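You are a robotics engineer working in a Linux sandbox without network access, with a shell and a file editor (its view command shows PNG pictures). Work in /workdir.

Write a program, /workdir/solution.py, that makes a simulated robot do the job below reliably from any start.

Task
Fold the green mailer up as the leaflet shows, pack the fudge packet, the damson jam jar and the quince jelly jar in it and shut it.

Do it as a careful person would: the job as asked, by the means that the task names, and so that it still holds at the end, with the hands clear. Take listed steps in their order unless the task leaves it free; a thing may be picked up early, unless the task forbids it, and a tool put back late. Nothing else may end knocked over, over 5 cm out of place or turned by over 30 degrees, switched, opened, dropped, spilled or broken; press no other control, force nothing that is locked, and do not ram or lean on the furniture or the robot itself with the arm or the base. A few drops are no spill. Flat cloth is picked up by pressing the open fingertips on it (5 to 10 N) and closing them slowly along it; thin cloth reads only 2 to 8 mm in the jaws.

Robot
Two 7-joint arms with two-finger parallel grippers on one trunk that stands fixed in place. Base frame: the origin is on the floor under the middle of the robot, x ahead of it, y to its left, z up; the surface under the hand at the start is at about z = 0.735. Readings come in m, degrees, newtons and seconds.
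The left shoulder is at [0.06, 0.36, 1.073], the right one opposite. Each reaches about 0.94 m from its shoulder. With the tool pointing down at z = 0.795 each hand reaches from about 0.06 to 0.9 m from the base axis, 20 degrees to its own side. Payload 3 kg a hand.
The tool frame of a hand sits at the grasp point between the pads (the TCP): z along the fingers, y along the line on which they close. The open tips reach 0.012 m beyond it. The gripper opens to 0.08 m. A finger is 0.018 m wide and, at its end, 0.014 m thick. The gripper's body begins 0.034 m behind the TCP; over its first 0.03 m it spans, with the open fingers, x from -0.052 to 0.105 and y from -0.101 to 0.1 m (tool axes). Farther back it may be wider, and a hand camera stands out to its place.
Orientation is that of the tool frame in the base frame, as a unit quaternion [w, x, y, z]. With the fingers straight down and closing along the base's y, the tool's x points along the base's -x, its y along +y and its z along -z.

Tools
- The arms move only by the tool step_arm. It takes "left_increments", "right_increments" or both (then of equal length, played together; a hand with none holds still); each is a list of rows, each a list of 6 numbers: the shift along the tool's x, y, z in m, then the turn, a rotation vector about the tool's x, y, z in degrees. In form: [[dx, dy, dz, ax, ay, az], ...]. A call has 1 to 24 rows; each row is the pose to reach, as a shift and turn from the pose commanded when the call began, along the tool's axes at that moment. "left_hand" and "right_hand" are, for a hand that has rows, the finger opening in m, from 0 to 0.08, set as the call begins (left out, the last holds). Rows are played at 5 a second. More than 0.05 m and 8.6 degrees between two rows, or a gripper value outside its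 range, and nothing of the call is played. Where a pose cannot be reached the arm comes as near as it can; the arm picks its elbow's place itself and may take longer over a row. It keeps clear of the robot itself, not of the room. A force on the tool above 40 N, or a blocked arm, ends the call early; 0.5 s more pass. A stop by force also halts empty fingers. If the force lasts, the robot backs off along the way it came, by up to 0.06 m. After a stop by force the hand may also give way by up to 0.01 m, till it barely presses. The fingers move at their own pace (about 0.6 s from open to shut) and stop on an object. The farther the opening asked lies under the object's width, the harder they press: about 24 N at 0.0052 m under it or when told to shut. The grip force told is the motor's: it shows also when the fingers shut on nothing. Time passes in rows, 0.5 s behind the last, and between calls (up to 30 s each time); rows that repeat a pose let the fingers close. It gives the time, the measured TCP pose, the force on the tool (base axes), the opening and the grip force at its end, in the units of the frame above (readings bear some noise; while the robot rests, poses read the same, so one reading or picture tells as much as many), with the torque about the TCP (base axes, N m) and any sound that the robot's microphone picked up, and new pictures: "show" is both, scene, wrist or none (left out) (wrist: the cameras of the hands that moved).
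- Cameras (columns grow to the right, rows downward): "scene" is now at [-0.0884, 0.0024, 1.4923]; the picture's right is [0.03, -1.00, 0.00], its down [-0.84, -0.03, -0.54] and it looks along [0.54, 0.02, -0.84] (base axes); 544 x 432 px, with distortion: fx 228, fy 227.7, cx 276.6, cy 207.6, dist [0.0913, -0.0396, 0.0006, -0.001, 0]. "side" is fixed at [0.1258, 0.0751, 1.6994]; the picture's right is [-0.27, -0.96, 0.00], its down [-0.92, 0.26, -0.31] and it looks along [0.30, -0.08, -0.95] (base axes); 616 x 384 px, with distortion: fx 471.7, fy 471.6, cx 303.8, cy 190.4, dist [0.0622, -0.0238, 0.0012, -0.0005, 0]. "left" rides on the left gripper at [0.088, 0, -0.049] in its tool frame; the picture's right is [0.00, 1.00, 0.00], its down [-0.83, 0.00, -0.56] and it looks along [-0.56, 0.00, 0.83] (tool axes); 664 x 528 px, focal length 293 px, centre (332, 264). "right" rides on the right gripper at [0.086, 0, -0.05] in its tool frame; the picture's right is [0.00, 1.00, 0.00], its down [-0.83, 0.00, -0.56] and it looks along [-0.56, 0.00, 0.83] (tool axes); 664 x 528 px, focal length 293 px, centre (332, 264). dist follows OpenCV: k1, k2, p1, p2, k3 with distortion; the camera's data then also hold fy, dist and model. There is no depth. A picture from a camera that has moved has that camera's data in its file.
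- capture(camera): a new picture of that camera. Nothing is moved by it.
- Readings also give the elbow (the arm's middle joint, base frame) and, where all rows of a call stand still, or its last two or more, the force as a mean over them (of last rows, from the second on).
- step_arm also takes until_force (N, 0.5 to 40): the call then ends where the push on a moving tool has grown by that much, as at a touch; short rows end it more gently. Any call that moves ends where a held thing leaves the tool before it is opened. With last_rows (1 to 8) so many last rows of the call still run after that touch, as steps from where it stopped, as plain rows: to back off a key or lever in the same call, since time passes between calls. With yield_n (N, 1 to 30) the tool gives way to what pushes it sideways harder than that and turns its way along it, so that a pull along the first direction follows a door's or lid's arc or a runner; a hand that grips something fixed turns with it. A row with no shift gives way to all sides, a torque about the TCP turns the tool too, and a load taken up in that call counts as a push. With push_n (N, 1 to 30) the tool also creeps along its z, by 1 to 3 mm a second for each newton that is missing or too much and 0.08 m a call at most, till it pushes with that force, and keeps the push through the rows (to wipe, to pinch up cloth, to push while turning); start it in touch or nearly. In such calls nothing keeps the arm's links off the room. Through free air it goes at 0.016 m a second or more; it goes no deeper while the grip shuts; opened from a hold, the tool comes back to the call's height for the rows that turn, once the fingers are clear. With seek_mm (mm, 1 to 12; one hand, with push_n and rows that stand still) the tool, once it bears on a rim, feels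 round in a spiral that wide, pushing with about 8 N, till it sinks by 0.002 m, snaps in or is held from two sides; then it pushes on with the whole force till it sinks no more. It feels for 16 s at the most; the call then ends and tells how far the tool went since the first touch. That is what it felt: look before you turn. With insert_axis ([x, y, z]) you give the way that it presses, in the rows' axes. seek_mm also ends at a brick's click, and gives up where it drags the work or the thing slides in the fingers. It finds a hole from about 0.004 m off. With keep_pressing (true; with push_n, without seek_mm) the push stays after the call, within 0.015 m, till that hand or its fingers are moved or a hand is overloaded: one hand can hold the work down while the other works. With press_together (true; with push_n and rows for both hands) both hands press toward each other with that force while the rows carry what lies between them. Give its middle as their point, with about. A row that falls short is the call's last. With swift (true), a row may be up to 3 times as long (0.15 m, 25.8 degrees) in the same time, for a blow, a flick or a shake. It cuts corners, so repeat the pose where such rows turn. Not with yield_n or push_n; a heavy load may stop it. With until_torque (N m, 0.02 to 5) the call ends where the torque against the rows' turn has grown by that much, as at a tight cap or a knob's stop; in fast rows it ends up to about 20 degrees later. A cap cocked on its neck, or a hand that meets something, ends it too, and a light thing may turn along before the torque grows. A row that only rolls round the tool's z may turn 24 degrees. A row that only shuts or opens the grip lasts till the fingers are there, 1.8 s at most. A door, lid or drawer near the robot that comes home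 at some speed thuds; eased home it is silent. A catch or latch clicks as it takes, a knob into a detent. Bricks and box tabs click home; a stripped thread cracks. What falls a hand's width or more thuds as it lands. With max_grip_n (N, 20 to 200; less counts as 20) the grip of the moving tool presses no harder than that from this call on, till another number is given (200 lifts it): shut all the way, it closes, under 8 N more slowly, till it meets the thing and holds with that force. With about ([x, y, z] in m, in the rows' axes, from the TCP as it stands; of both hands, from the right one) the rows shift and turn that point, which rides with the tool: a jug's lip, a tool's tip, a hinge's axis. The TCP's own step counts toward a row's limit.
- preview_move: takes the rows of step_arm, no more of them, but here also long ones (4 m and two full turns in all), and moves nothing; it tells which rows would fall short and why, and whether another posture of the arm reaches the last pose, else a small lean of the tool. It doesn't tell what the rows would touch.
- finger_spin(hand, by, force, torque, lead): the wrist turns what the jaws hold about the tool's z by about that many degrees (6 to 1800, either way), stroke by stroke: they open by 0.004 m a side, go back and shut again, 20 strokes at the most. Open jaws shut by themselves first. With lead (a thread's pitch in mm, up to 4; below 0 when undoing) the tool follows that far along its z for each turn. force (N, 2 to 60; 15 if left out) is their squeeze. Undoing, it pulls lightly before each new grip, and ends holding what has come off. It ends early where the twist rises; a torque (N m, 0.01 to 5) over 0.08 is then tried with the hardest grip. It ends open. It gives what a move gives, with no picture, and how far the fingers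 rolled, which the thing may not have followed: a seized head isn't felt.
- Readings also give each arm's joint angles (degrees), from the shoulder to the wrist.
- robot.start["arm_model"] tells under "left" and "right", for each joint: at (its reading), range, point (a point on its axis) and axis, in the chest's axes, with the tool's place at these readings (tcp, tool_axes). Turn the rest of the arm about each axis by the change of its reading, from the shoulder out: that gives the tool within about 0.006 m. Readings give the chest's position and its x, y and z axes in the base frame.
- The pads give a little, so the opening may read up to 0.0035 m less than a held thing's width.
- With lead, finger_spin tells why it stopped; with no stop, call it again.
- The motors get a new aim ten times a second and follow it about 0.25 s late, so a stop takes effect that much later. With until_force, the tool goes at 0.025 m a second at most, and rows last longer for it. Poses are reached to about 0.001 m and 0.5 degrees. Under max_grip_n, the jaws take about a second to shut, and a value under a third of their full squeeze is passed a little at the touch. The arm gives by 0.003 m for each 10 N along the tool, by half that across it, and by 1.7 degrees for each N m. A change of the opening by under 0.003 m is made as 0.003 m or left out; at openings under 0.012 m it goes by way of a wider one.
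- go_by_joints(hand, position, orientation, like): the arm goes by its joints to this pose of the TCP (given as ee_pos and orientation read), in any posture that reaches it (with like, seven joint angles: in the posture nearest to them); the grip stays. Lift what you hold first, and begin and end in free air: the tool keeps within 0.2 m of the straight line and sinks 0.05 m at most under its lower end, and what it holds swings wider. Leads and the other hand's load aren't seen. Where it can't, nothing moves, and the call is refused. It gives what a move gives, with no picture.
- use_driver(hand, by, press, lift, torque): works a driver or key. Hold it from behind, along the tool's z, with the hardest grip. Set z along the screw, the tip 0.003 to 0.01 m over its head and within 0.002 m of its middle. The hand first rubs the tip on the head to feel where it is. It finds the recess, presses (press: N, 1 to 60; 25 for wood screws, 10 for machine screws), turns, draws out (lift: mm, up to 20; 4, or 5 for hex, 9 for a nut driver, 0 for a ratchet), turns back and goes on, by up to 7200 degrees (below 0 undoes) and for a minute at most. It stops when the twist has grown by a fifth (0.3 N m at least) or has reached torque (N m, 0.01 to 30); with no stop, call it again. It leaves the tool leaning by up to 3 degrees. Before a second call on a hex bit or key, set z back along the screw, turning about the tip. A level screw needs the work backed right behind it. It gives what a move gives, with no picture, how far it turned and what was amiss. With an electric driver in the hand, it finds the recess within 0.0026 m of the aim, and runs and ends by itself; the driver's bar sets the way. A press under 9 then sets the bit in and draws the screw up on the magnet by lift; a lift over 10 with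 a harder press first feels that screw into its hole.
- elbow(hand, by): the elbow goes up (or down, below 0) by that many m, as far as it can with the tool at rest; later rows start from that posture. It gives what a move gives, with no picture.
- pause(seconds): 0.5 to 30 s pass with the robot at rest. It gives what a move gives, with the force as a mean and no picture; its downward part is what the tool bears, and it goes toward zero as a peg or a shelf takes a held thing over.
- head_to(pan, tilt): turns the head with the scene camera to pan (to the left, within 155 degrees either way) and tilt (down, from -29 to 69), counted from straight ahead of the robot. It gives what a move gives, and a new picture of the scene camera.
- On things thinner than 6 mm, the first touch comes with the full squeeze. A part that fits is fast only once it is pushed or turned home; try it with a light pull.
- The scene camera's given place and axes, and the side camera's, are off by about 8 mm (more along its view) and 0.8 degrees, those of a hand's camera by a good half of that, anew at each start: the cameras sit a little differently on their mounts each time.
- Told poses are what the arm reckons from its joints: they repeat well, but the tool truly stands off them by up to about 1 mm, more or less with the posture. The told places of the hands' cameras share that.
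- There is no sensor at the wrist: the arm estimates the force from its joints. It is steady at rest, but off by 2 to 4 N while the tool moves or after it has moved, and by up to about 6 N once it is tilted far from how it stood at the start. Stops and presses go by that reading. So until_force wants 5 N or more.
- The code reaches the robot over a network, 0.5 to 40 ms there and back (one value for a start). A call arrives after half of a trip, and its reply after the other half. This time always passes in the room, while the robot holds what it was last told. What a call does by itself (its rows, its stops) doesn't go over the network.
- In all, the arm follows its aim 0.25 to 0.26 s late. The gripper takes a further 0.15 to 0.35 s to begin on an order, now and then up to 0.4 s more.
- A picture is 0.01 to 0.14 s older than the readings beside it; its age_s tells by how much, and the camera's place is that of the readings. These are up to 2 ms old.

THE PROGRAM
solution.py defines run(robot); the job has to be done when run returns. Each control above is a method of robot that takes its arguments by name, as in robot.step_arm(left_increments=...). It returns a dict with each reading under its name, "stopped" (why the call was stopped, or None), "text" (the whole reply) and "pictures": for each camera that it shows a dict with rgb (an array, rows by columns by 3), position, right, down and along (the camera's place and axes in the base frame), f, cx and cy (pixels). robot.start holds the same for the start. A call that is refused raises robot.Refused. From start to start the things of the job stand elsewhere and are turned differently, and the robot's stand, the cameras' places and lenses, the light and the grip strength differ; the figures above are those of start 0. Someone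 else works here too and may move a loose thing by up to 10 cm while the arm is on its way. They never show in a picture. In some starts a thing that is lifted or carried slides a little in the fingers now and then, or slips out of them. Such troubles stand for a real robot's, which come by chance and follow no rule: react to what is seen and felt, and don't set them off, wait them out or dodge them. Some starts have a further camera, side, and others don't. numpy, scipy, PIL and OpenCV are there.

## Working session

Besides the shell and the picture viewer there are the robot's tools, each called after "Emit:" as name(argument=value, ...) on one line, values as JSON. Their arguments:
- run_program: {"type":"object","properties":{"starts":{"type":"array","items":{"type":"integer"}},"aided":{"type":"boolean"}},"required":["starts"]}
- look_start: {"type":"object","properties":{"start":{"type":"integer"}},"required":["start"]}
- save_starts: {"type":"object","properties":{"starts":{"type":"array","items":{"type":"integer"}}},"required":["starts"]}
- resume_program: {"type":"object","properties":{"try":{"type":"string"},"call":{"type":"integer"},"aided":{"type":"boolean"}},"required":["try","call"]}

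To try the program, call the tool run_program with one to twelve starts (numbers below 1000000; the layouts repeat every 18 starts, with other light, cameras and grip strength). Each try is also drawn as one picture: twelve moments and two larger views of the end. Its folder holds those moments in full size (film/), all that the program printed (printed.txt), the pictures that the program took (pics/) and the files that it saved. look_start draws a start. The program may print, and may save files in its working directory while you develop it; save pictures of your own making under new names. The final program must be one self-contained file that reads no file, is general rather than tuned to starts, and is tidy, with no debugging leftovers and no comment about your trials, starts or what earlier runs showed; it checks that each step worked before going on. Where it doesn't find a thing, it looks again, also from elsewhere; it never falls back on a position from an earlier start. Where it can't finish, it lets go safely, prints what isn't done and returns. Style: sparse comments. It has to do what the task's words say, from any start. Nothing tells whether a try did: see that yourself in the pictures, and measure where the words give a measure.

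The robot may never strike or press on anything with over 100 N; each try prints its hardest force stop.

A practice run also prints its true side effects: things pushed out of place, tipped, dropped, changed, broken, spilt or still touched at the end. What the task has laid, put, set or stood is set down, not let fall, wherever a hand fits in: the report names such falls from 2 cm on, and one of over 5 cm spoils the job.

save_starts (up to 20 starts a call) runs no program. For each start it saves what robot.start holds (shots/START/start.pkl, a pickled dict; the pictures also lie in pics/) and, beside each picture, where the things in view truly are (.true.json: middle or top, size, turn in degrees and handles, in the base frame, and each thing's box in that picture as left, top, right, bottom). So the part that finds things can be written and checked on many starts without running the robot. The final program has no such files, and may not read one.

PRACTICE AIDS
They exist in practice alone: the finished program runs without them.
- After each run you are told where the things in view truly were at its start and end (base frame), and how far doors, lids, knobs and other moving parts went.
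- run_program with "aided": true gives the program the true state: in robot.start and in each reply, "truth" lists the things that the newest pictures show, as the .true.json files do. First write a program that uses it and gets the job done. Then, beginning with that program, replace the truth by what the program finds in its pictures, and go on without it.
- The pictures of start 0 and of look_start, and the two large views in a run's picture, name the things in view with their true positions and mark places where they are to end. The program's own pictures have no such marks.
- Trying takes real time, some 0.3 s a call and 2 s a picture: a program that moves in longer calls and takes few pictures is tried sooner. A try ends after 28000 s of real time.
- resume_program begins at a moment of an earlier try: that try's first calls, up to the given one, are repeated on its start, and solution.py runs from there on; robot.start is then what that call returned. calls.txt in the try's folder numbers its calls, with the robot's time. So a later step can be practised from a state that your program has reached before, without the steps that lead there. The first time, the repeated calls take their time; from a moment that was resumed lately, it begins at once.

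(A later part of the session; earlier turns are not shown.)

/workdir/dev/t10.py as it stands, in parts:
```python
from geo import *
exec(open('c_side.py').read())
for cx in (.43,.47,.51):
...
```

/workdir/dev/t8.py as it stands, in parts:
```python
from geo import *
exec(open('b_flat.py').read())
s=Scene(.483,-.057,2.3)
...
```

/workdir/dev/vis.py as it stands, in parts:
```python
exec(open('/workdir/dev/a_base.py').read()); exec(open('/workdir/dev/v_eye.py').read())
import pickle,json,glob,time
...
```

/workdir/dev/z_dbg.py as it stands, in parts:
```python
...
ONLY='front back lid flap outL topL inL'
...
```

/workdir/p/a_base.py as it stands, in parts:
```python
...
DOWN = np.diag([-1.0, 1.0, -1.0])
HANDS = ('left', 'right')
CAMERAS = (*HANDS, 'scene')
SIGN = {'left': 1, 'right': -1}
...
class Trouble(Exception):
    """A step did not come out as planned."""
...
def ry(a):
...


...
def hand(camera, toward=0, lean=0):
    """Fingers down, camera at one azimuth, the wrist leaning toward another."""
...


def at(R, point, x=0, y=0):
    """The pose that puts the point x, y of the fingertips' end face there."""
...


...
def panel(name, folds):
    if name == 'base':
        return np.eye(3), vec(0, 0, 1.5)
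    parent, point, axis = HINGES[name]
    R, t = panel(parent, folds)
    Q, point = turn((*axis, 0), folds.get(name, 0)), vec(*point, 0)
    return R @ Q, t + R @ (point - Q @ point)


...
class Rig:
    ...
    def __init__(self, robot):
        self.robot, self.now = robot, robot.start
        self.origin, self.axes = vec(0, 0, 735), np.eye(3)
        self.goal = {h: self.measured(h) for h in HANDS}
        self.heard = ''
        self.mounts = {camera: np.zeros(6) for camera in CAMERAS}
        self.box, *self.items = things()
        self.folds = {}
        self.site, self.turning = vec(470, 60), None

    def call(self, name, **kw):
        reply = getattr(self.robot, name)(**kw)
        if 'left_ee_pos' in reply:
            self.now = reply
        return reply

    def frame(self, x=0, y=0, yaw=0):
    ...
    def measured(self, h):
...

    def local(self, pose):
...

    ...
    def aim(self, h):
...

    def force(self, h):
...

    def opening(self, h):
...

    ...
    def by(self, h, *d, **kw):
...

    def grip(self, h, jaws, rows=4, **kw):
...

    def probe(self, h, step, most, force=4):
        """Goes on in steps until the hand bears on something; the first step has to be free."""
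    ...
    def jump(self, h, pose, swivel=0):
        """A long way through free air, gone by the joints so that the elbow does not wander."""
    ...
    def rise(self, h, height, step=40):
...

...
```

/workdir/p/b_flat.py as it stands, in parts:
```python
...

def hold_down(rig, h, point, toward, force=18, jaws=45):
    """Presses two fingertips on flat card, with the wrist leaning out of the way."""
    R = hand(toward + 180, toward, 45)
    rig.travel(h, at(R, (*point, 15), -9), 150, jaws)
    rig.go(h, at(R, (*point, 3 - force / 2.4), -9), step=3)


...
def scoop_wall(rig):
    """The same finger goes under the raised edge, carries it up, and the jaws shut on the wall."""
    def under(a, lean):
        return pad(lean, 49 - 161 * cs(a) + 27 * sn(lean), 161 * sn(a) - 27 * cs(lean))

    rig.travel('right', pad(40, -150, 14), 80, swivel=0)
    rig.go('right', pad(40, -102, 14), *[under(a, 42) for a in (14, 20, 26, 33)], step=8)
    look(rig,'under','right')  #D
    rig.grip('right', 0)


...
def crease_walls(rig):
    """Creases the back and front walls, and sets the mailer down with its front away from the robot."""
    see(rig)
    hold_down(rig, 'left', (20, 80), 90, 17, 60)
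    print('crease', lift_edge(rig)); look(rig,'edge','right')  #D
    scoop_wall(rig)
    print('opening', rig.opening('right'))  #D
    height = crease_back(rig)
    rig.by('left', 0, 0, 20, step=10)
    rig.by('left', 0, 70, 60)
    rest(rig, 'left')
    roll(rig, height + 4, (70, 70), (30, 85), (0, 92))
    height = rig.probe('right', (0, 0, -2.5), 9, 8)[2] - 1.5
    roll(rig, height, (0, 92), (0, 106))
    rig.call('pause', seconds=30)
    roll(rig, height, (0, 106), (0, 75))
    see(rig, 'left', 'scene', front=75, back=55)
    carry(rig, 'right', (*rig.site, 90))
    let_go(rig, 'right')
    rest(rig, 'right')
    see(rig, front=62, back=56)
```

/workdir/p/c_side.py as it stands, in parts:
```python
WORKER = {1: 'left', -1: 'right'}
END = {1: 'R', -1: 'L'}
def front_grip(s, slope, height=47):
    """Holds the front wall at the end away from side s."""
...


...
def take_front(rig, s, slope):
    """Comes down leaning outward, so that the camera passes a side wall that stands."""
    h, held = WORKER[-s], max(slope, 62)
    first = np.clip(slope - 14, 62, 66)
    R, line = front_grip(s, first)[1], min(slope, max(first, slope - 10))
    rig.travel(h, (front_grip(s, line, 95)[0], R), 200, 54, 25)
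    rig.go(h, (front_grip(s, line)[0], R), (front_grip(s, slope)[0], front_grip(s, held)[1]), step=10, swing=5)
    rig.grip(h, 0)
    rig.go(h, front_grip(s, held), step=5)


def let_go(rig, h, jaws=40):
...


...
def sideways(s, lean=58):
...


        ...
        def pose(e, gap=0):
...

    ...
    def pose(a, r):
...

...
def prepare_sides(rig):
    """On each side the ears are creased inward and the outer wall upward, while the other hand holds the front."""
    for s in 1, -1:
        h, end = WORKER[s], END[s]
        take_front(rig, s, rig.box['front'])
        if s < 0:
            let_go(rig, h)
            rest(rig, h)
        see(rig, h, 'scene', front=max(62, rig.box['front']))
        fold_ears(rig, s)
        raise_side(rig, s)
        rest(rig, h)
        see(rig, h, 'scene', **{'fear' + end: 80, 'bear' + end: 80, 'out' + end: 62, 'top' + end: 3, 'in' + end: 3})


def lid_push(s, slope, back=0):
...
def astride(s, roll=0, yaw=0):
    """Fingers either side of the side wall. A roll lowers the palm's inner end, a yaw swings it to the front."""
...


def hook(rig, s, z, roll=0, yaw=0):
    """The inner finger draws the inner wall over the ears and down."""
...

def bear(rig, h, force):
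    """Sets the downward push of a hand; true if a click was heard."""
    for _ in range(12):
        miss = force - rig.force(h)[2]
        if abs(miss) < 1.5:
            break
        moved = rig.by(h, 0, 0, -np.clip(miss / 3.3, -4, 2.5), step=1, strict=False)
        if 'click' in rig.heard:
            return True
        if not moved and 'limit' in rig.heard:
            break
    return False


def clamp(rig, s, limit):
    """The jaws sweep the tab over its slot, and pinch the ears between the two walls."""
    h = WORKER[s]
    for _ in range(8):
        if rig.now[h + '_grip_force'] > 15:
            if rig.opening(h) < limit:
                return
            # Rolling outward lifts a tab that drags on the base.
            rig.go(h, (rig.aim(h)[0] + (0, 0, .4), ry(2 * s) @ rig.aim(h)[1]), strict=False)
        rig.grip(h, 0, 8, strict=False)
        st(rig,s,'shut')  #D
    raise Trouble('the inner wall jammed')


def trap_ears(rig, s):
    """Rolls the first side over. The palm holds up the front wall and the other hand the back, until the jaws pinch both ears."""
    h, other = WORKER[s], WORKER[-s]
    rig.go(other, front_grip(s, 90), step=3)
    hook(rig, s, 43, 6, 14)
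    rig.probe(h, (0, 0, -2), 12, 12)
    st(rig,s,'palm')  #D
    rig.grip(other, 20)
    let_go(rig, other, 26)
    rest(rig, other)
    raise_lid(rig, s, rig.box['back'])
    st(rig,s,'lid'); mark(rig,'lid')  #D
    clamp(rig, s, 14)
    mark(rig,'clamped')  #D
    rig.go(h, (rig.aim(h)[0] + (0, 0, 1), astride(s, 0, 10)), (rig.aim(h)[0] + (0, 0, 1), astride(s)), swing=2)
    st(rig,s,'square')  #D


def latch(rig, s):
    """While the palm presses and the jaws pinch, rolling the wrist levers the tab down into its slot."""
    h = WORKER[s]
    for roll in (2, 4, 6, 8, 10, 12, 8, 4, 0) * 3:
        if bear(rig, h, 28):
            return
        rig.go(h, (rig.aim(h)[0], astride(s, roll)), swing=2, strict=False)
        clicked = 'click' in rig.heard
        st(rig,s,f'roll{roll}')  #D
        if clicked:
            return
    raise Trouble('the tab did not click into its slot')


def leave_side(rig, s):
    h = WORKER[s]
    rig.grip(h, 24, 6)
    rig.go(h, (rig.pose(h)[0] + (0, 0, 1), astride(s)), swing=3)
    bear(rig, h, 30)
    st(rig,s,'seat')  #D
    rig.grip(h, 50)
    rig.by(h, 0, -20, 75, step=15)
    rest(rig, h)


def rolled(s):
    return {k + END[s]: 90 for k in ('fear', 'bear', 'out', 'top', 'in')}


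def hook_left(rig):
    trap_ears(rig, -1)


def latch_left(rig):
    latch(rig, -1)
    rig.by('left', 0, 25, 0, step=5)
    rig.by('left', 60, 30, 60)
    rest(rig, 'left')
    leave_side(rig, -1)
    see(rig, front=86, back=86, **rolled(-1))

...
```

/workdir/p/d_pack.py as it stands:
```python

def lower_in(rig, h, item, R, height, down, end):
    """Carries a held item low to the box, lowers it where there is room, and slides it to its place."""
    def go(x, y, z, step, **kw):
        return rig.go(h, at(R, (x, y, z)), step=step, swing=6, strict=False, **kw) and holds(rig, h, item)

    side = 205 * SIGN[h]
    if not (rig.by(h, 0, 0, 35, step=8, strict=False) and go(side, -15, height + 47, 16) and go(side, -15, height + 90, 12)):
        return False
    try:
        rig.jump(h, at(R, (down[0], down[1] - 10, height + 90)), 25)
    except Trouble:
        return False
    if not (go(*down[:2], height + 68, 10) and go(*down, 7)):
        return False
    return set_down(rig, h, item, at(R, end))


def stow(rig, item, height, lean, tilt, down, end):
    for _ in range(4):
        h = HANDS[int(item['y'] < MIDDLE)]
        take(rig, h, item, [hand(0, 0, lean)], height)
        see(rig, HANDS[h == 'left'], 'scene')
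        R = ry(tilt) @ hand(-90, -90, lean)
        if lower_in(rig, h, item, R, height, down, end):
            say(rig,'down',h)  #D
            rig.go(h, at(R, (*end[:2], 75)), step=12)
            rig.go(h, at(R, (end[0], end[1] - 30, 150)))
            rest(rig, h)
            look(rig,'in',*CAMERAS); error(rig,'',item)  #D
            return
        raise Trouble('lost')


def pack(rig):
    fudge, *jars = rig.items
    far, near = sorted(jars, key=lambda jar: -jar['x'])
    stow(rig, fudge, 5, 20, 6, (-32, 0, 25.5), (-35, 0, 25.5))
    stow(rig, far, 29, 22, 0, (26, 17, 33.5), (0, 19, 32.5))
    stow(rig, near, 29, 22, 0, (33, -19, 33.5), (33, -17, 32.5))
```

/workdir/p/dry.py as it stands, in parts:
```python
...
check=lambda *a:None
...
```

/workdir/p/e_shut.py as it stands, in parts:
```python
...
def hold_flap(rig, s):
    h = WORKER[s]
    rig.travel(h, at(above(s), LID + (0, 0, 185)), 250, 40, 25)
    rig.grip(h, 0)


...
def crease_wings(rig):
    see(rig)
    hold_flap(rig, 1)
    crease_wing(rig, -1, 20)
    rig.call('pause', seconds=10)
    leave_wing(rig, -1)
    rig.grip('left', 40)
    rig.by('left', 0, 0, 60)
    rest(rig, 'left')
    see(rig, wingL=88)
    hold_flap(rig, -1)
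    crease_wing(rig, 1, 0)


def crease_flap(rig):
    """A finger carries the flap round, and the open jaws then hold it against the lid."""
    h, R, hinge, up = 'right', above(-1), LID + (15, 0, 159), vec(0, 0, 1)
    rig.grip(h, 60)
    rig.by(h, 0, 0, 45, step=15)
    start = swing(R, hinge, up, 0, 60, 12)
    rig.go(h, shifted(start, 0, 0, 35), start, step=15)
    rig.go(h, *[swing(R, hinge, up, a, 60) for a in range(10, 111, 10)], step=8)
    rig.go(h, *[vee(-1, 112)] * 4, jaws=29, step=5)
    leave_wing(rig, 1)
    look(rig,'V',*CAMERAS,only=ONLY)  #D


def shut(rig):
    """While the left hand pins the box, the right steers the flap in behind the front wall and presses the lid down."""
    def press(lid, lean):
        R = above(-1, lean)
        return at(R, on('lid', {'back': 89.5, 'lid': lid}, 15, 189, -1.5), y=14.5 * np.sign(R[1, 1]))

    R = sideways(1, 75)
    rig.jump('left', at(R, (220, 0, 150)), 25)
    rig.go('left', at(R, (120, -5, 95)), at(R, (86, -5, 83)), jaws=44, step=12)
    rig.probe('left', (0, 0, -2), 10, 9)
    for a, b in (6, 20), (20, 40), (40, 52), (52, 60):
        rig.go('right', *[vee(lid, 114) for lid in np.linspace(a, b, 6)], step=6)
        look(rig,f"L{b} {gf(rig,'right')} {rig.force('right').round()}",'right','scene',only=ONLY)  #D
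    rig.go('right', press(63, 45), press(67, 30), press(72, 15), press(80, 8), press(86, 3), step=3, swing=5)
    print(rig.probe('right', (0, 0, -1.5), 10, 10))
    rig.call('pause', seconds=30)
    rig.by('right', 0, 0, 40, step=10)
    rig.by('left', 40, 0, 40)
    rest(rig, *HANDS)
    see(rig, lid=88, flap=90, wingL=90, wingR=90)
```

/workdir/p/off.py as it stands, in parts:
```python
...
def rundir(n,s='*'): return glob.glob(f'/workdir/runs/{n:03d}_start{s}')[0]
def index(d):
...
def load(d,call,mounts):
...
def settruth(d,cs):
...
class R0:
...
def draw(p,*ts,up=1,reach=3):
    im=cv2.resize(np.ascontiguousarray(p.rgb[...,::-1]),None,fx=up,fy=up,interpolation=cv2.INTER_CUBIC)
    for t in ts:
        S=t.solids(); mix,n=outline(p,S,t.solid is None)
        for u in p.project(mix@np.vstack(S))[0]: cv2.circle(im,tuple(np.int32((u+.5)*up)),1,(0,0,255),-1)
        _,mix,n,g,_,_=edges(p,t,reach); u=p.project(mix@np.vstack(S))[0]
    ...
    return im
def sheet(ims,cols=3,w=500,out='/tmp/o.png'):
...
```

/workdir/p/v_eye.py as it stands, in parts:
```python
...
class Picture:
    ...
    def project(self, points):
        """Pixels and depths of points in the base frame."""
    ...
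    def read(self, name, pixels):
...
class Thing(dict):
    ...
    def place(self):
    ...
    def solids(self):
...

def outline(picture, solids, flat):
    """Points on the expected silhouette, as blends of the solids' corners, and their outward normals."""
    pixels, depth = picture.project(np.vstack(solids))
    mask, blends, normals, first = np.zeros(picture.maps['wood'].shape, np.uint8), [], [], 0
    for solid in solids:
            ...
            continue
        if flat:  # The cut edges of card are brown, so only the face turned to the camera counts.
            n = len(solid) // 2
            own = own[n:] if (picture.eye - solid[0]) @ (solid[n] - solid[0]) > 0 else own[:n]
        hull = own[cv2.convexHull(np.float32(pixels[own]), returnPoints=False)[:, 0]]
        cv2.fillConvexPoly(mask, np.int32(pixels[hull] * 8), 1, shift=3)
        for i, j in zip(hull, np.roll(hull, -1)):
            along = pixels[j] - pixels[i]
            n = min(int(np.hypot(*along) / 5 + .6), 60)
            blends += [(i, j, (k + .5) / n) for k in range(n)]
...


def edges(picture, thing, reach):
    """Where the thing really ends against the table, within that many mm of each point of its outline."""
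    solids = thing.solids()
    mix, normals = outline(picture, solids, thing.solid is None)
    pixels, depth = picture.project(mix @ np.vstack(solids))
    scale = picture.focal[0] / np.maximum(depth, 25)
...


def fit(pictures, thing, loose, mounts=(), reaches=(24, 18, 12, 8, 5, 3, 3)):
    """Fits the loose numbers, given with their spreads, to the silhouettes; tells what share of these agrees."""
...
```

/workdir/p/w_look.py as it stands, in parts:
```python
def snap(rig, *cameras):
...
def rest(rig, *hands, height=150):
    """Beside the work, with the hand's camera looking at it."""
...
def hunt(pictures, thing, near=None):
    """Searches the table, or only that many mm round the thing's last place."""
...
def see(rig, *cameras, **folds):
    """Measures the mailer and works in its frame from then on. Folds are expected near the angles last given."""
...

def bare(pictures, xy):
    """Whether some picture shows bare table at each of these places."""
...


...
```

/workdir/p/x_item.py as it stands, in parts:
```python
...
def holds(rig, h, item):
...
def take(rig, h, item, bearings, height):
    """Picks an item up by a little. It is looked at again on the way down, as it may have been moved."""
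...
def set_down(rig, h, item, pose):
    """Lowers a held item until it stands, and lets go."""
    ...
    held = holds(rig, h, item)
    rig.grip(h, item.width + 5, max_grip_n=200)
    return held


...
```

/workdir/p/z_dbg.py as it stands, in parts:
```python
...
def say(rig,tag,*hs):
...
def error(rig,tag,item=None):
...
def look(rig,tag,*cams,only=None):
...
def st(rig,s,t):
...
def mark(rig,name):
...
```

View /tmp/o.png

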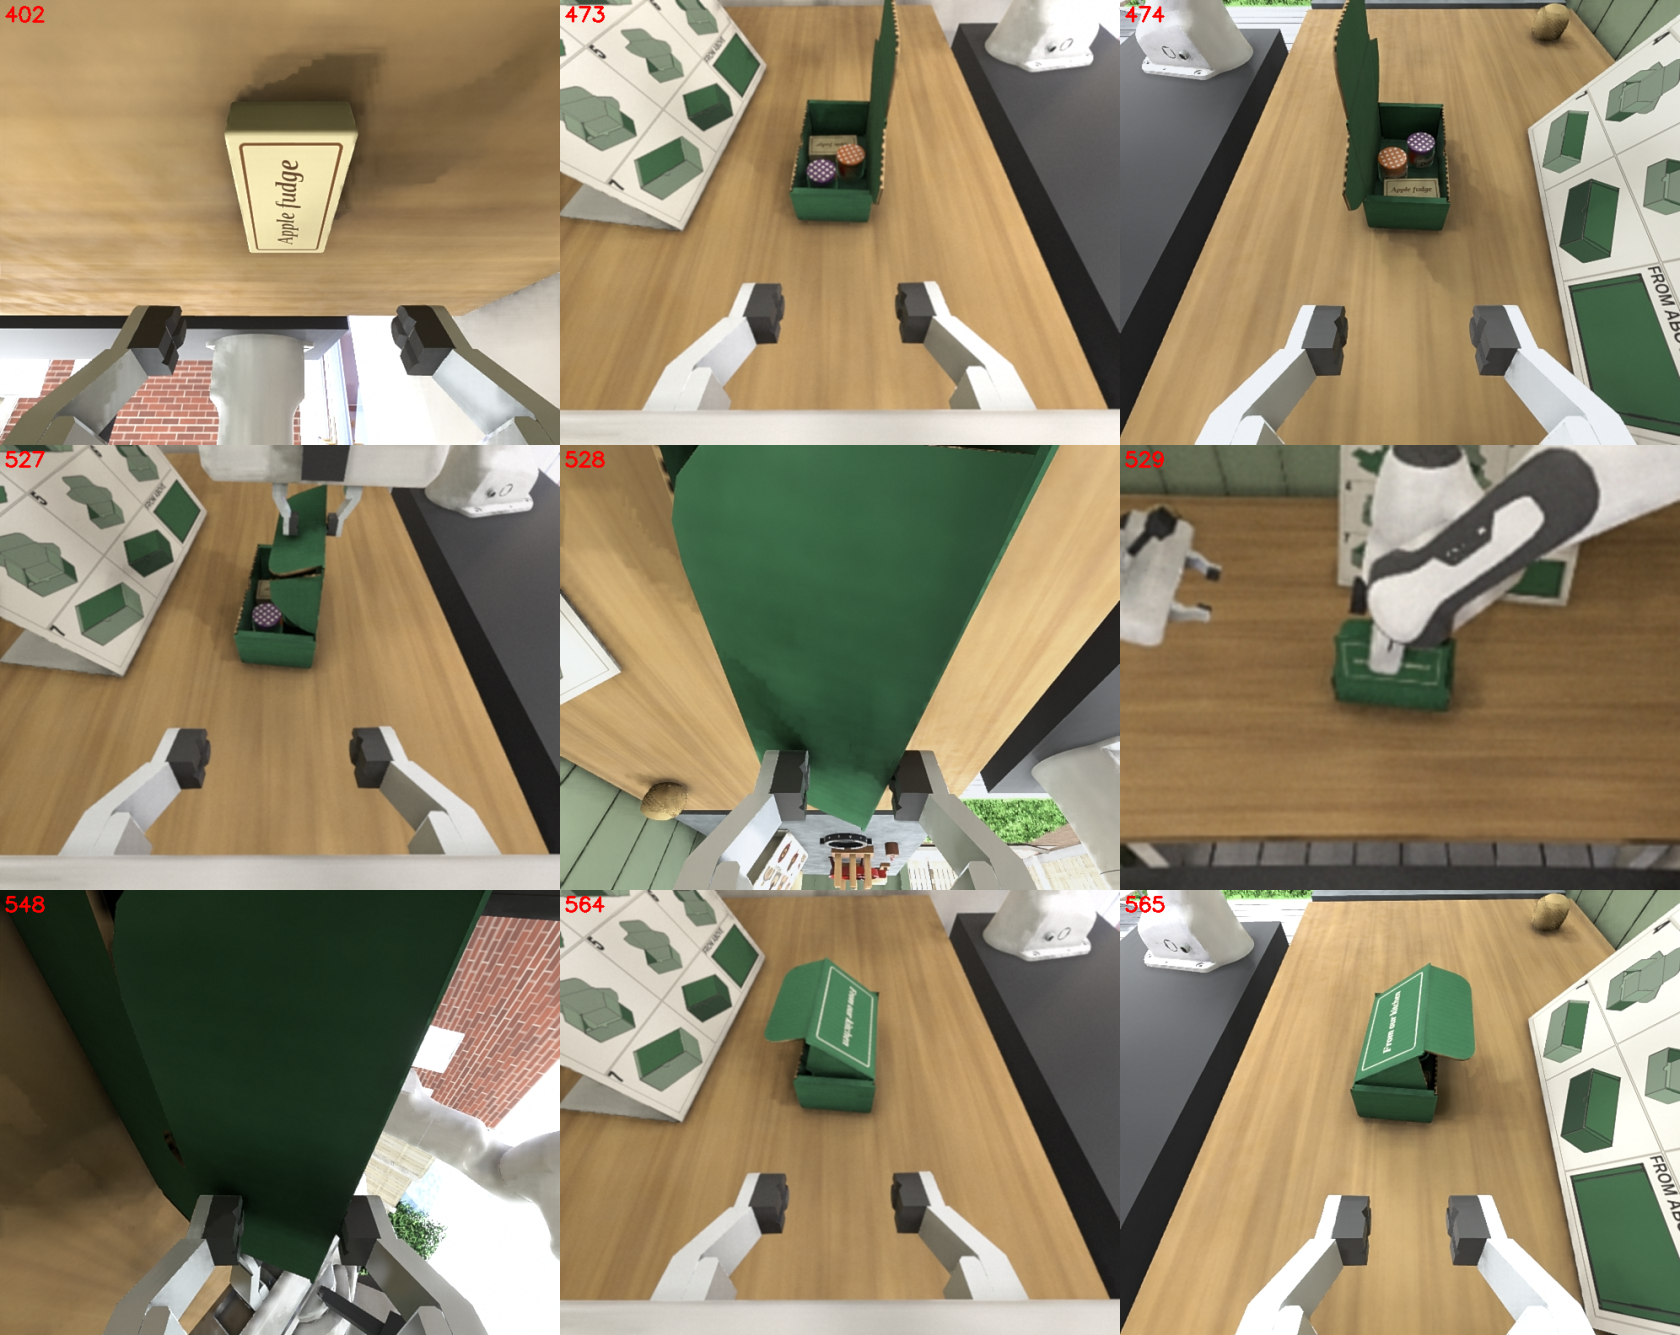

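```bash
cd /workdir/p; cat > t5.py <<'EOF'
exec(open('/workdir/p/off.py').read())
d=rundir(141); r=R0(d,'pack'); ims=[]
for c in (400,402):
    p=load(d,c,r.mounts); it=r.items[0]; settruth(d,[c])
    hunt([p],it,140); print(it['x'],it['y'],it['yaw']); q=fit([p],it,it.loose); print(q); error(r,'',it)
    ims+=[draw(p,it),p.maps['packet'],p.maps['wood']]
sheet(ims,3,520)
EOF
python3 t5.py
python3 - <<'EOF'
s=open('/workdir/p/e_shut.py').read()
s=s.replace("""    look(rig,'V',*CAMERAS,only=ONLY)  #D
""","").replace("""    R = sideways(1, 75)
    rig.jump(""","""    see(rig, 'left', 'scene', wingR=100, flap=110)
    R = sideways(1, 75)
    rig.jump(""")
open('/workdir/p/e_shut.py','w').write(s)
EOF
./mk.py run=141 from=shut
```

```text
453.0 -400.0 0
0.6373626373626373
0  fudge  at 439,-400 err -11.9,0.3 -0.1 
432.1282124592016 -406.6936773356764 10
0.6330275229357798
0  fudge  at 437,-400 err -14.5,0.1 -0.1 
141_start0 529
```

View /tmp/o.png

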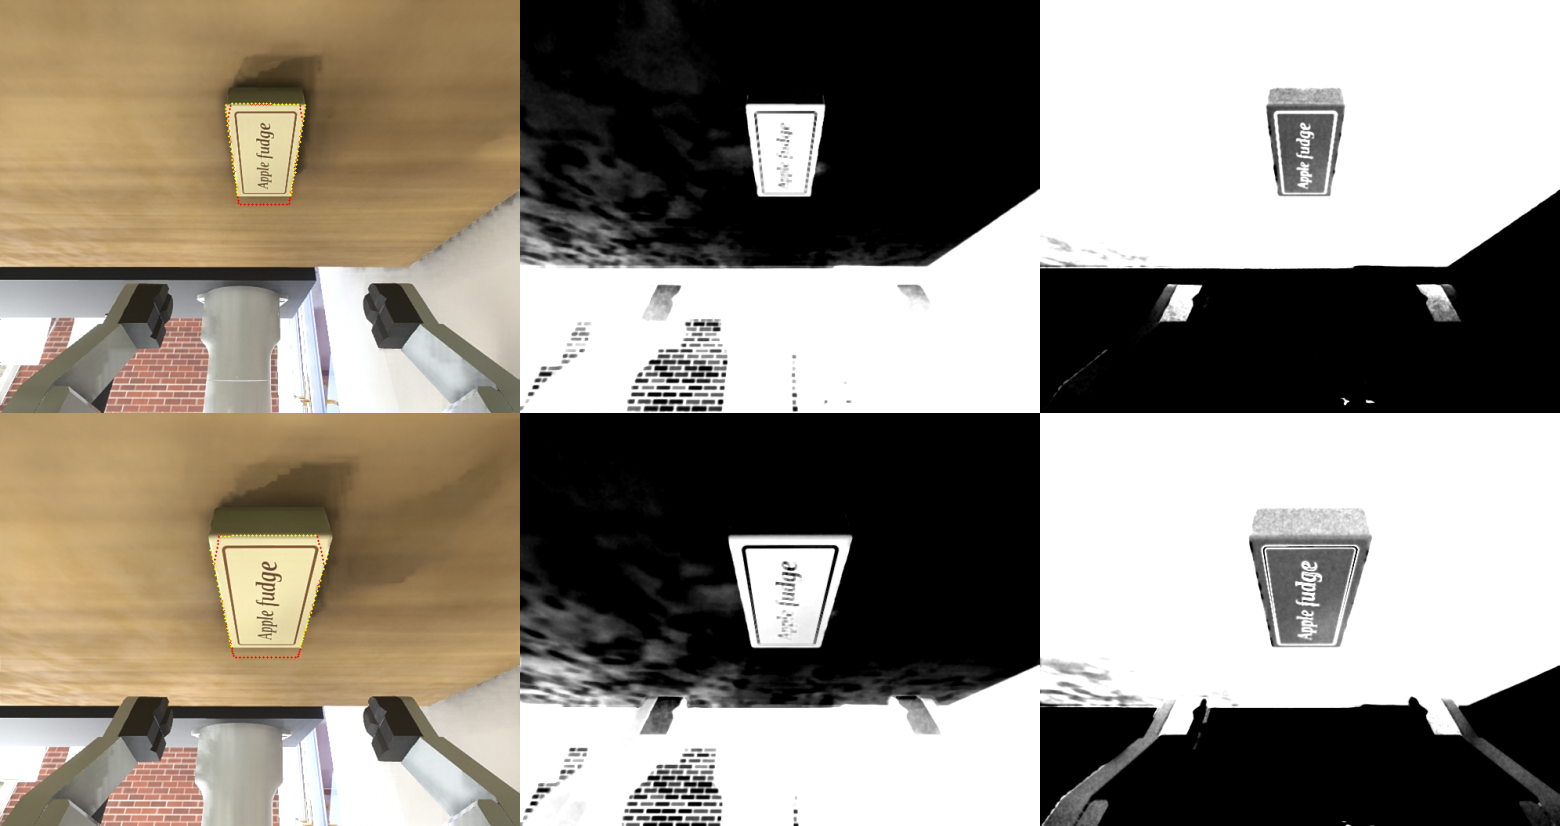

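Emit:
resume_program(try="141_start0", call=529, aided=true)

```text
start 0: the program ran to its end; ended at 929 s after 37 calls; force stops 0; side effects: none; picture: runs/142_start0/film.png
truly, at the start (base frame, m): green mailer middle [0.356, -0.044, 0.736], turned -61.0 degrees; fudge packet middle [0.535, -0.258, 0.744], turned -79.0 degrees; green mailer inside top [0.359, -0.042, 0.738], turned -61.0 degrees; damson jam jar middle [0.29, 0.311, 0.755], turned 96.0 degrees; quince jelly jar middle [0.527, 0.223, 0.755], turned 25.0 degrees; leaflet middle [0.75, -0.106, 0.868], turned -99.0 degrees; green mailer left lid wing middle [0.445, 0.123, 0.736], turned to 0.0 degrees (shut 90.0, open 0.0); green mailer right lid wing middle [0.545, -0.055, 0.736], turned to 0.0 degrees (shut 90.0, open 0.0); green mailer right back ear middle [0.478, -0.1, 0.736], turned to 0.0 degrees (shut 90.0, open 0.0); green mailer tuck flap middle [0.561, 0.071, 0.736], turned to -0.0 degrees (shut 90.0, open 0.0); green mailer left back ear middle [0.372, 0.09, 0.736], turned to 0.0 degrees (shut 90.0, open 0.0); green mailer right inner wall middle [0.449, -0.211, 0.736], turned to -0.0 degrees (shut 90.0, open 0.0); green mailer right wall top middle [0.433, -0.181, 0.736], turned to -0.0 degrees (shut 90.0, open 0.0); green mailer lid middle [0.495, 0.034, 0.736], turned to -0.0 degrees (shut 90.0, open 0.0); green mailer right outer wall middle [0.416, -0.151, 0.736], turned to -0.0 degrees (shut 90.0, open 0.0); green mailer back wall middle [0.426, -0.004, 0.736], turned to -0.0 degrees (shut 90.0, open 0.0)
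truly, at the end (base frame, m): green mailer middle [0.468, 0.007, 0.736], turned 84.0 degrees; fudge packet middle [0.471, -0.034, 0.747], turned -2.0 degrees; damson jam jar middle [0.491, 0.038, 0.758], turned 45.0 degrees; green mailer left wall top middle [0.459, -0.08, 0.8], turned to 90.0 degrees (shut 90.0, open 0.0); green mailer right wall top middle [0.478, 0.094, 0.799], turned to 90.5 degrees (shut 90.0, open 0.0); green mailer left lid wing middle [0.462, -0.073, 0.784], turned to 89.9 degrees (shut 90.0, open 0.0); green mailer left outer wall middle [0.458, -0.084, 0.768], turned to 89.6 degrees (shut 90.0, open 0.0); green mailer left inner wall middle [0.459, -0.077, 0.769], turned to 89.3 degrees (shut 90.0, open 0.0); green mailer right outer wall middle [0.478, 0.097, 0.768], turned to 89.6 degrees (shut 90.0, open 0.0); green mailer right lid wing middle [0.478, 0.081, 0.785], turned to 103.0 degrees (shut 90.0, open 0.0); green mailer right inner wall middle [0.477, 0.09, 0.769], turned to 88.8 degrees (shut 90.0, open 0.0); green mailer right front ear middle [0.505, 0.091, 0.767], turned to 89.4 degrees (shut 90.0, open 0.0); green mailer lid middle [0.467, 0.007, 0.807], turned to 80.1 degrees (shut 90.0, open 0.0); green mailer tuck flap middle [0.514, 0.002, 0.786], turned to 98.3 degrees (shut 90.0, open 0.0); green mailer front wall middle [0.517, 0.002, 0.768], turned to 89.4 degrees (shut 90.0, open 0.0); green mailer back wall middle [0.42, 0.012, 0.768], turned to 91.2 degrees (shut 90.0, open 0.0)
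truly, parts that move: green mailer left lid wing turns from 90 (shut) to 0 (open) degrees: 0 at the start, -0.2 to 150.7 on the way, 89.9 at the end; green mailer right lid wing turns from 90 (shut) to 0 (open) degrees: 0 at the start, 0 to 172 on the way, 103 at the end; green mailer right back ear turns from 90 (shut) to 0 (open) degrees: 0 at the start, 0 to 90 on the way, 89.4 at the end; green mailer tuck flap turns from 90 (shut) to 0 (open) degrees: -0 at the start, -0.5 to 115 on the way, 98.3 at the end; green mailer left back ear turns from 90 (shut) to 0 (open) degrees: 0 at the start, 0 to 89.4 on the way, 89.4 at the end; green mailer right inner wall turns from 90 (shut) to 0 (open) degrees: -0 at the start, -0 to 110.7 on the way, 88.8 at the end; green mailer right wall top turns from 90 (shut) to 0 (open) degrees: -0 at the start, -0 to 99.3 on the way, 90.5 at the end; green mailer lid turns from 90 (shut) to 0 (open) degrees: -0 at the start, -1.8 to 80.7 on the way, 80.1 at the end
@ 529 shut t=867
531 see 0.84 at 468,7,84 err -0.7,-2.7,1.0 front=90 back=90 flap=108(+3) topL=90 wingL=90(-6) bearR=89 outR=90 topR=90 inR=89 wingR=103 
542 L20 g=0.5 [ 1. -2.  1.] back=91 lid=19 flap=115 wingL=90 wingR=103 |1,3,-1.0 
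545 L40 g=1.1 [-1. -2.  1.] back=91 lid=39 flap=114 wingL=90 wingR=103 |1,3,-1.0 
548 L52 g=2.0 [ 3. -3.  3.] back=91 lid=51 flap=113 wingL=90 wingR=103 |1,3,-1.2 
551 L60 g=2.2 [-0. -3.  2.] back=91 lid=60 flap=112 wingL=90 wingR=103 |1,3,-1.1 
[ 13.54208592 -42.39075828  89.1       ]
566 see 0.89 at 468,7,84 err 0.9,-1.8,0.1 front=89 back=91 lid=80 flap=98(-8) outL=90 topL=90 inL=89 wingL=90 fearR=89 bearR=89? outR=90 topR=90 inR=89 wingR=103(-13) 
DONE
@ 566 end t=929
```

```bash
cd /workdir/p; python3 - <<'EOF'
def sub(f,*pairs):
    s=open(f).read()
    for a,b in pairs:
        assert a in s,(f,a)
        s=s.replace(a,b)
    open(f,'w').write(s)
sub('v_eye.py',
("def outline(picture, solids, flat):","def outline(picture, thing):"),
("    pixels, depth = picture.project(np.vstack(solids))\n    mask,","    solids = thing.solids()\n    pixels, depth = picture.project(np.vstack(solids))\n    mask,"),
("        if flat:  # The cut edges of card are brown, so only the face turned to the camera counts.\n            n = len(solid) // 2\n            own = own[n:] if (picture.eye - solid[0]) @ (solid[n] - solid[0]) > 0 else own[:n]\n",
 "        n = len(solid) // 2\n        face = own[n:] if (picture.eye - solid[0]) @ (solid[n] - solid[0]) > 0 else own[:n]\n        # Cut edges of card and shaded sides of the packet look like wood, so only the face turned to the camera counts.\n        if thing.solid is None:\n            own = face\n"),
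("            along = pixels[j] - pixels[i]\n","            if thing.period > 1 and not (i in face and j in face):\n                continue\n            along = pixels[j] - pixels[i]\n"),
("outline(picture, solids, thing.solid is None)","outline(picture, thing)"))
sub('off.py',("outline(p,S,t.solid is None)","outline(p,t)"))
sub('a_base.py',
("        self.heard = ''\n        self.mounts","        self.heard, self.clicks, self.load = '', 0, None\n        self.mounts"),
("            self.now = reply\n","            self.now = reply\n        self.clicks += 'click' in reply.get('text', '')\n"))
sub('w_look.py',
("def bare(","""def check(rig, **least):
    for fold, angle in least.items():
        if rig.box[fold] < angle:
            raise Trouble(f'the fold "{fold}" stands at only {rig.box[fold]:.0f} degrees')


def bare("""))
sub('x_item.py',
("                return R\n","                rig.load = h\n                return R\n"),
("    rig.grip(h, item.width + 5, max_grip_n=200)\n    return held","    rig.grip(h, item.width + 5, max_grip_n=200)\n    rig.load = None\n    return held"))
sub('b_flat.py',
("    rig.grip('right', 0)\n","    pinch(rig, 'right')\n"),
("def hold_down(","""def pinch(rig, h):
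    rig.grip(h, 0, 5)
    if not 1.5 < rig.opening(h) < 9:
        raise Trouble('the jaws missed the card')


def hold_down("""),
("    see(rig, front=62, back=56)\n","    see(rig, front=62, back=56)\n    check(rig, front=45, back=40)\n"))
s=open('c_side.py').read()
a=s.index('def bear('); b=s.index('def clamp(')
s=s[:a]+'''def bear(rig, h, force):
    """Sets the downward push of a hand."""
    for _ in range(12):
        miss = force - rig.force(h)[2]
        if abs(miss) < 1.5:
            return
        if not rig.by(h, 0, 0, -np.clip(miss / 3.3, -4, 2.5), step=1, strict=False) and 'limit' in rig.heard:
            return


'''+s[b:]
a=s.index('def latch(')
s=s[:a]+'''def latch(rig, s):
    """While the palm presses and the jaws pinch, rolling the wrist levers the tab down into its slot."""
    h = WORKER[s]
    for roll in (2, 4, 6, 8, 10, 12, 8, 4, 0) * 3:
        bear(rig, h, 28)
        if rig.clicks:
            return
        rig.go(h, (rig.aim(h)[0], astride(s, roll)), swing=2, strict=False)
        st(rig,s,f'roll{roll}')  #D
    raise Trouble('the tab did not click into its slot')


def leave_side(rig, s):
    """Presses the roll fully home with open jaws, and looks at it."""
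    h = WORKER[s]
    rig.grip(h, 24, 6)
    rig.go(h, (rig.pose(h)[0] + (0, 0, 1), astride(s)), swing=3)
    bear(rig, h, 28)
    st(rig,s,'seat')  #D
    rig.grip(h, 50)
    rig.by(h, 0, -20, 75, step=15)
    rest(rig, h)
    see(rig, front=88, back=89, lid=-.5, **{k + END[s]: 90 for k in ('fear', 'bear', 'out', 'top', 'in')})
    check(rig, front=78, back=80)


def hook_left(rig):
    rig.clicks = 0
    trap_ears(rig, -1)


def latch_left(rig):
    latch(rig, -1)
    rig.by('left', 0, 25, 0, step=5)
    rig.by('left', 60, 30, 60)
    rest(rig, 'left')
    leave_side(rig, -1)


def hook_right(rig):
    rig.clicks = 0
    take_front(rig, 1, 88)
    hook(rig, 1, 34, 4)
    st(rig,1,'hooked')  #D
    clamp(rig, 1, 11.3)


def latch_right(rig):
    latch(rig, 1)
    let_go(rig, 'right', 26)
    rest(rig, 'right')
    leave_side(rig, 1)
    rig.folds['front'] = 90
'''
open('c_side.py','w').write(s)
sub('c_side.py',("    rig.grip(h, 0)\n    rig.go(h, front_grip(s, held)","    pinch(rig, h)\n    rig.go(h, front_grip(s, held)"),
("'top' + end: 3, 'in' + end: 3})\n","'top' + end: 3, 'in' + end: 3})\n        check(rig, **{'out' + end: 40})\n"),
("; mark(rig,'lid')",""),("    mark(rig,'clamped')  #D\n",""))
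open('d_pack.py','w').write('''

def lower_in(rig, h, item, R, height, down, end):
    """Carries a held item low to the box, lowers it where there is room, and slides it to its place."""
    def go(x, y, z, step, **kw):
        return rig.go(h, at(R, (x, y, z)), step=step, swing=6, strict=False, **kw) and holds(rig, h, item)

    side = 230 * SIGN[h]
    if not (rig.by(h, 0, 0, 35, step=8, strict=False) and go(side, -15, height + 47, 16)):
        return False
    see(rig, HANDS[h == 'left'], 'scene')
    if not go(side, -15, height + 90, 12):
        return False
    try:
        rig.jump(h, at(R, (down[0], down[1] - 10, height + 90)), 25)
    except Trouble:
        return False
    return go(*down[:2], height + 68, 10) and go(*down, 7, until_force=12) and set_down(rig, h, item, at(R, end))


def stow(rig, item, height, lean, tilt, down, end):
    """Puts an item into the box. One that slips out on the way is looked for and fetched again."""
    R = ry(tilt) @ hand(-90, -90, lean)
    for _ in range(4):
        h = HANDS[int(item['y'] < rig.box['y'])]
        take(rig, h, item, [hand(0, 0, lean)], height)
        placed = lower_in(rig, h, item, R, height, down, end)
        x, y, _ = rig.pose(h)[0]
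        say(rig,f'down {placed}',h)  #D
        if not placed:
            item['x'], item['y'] = rig.measured(h)[0][:2]
            set_down(rig, h, item, at(rig.aim(h)[1], (x, y + 4, down[2] if abs(x) < 130 else height)) if holds(rig, h, item) else rig.aim(h))
        rig.rise(h, 90, 12)
        rig.by(h, 0, -30, 75)
        rest(rig, h)
        look(rig,'in',*CAMERAS,only='back')  #D
        if placed or (abs(x) < 75 and abs(y) < 40 and not outside(rig, item)):
            return
    raise Trouble(f'the {item.name} could not be put in')


def outside(rig, item):
    if not hunt(snap(rig), item, 250):
        return False
    x, y, _ = rig.local((item.place(), DOWN))[0]
    return abs(x) > 95 or abs(y) > 55


def pack(rig):
    fudge, *jars = rig.items
    far, near = sorted(jars, key=lambda jar: -jar['x'])
    stow(rig, fudge, 5, 20, 6, (-32, 0, 25.5), (-35, 3, 25.5))
    stow(rig, far, 29, 22, 0, (26, 17, 33.5), (0, 19, 32.5))
    stow(rig, near, 29, 22, 0, (33, -18, 33.5), (33, -16, 32.5))
''')
sub('e_shut.py',("250, 40, 25)\n    rig.grip(h, 0)\n","250, 40, 25)\n    pinch(rig, h)\n"),
("    see(rig, wingL=88)\n","    see(rig, wingL=88)\n    check(rig, wingL=75)\n"),
("wingR=100, flap=110)\n","wingR=100, flap=110)\n    check(rig, wingR=75, flap=95)\n"),
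("    print(rig.probe('right', (0, 0, -1.5), 10, 10))\n","    bear(rig, 'right', 18); say(rig,'pressed','right')\n"),
("    see(rig, lid=88, flap=90, wingL=90, wingR=90)\n","    see(rig, lid=88, flap=90, wingL=90, wingR=90)\n    check(rig, lid=85)\n"))
EOF
python3 t5.py; ./mk.py; python3 dry.py | tail -5
```

```text
453.0 -400.0 0
0.8857142857142857
0  fudge  at 450,-400 err -0.7,0.3 0.0 
457.2520969850388 -406.6936489220976 170
0.9058823529411765
0  fudge  at 450,-400 err -1.4,0.1 -0.1 
@ 0 clear_table t=0
@ 67 slide_blank t=0
@ 83 crease_walls t=0
FAILED 135 TypeError("<lambda>() got an unexpected keyword argument 'front'") ['crease_walls:836']
```

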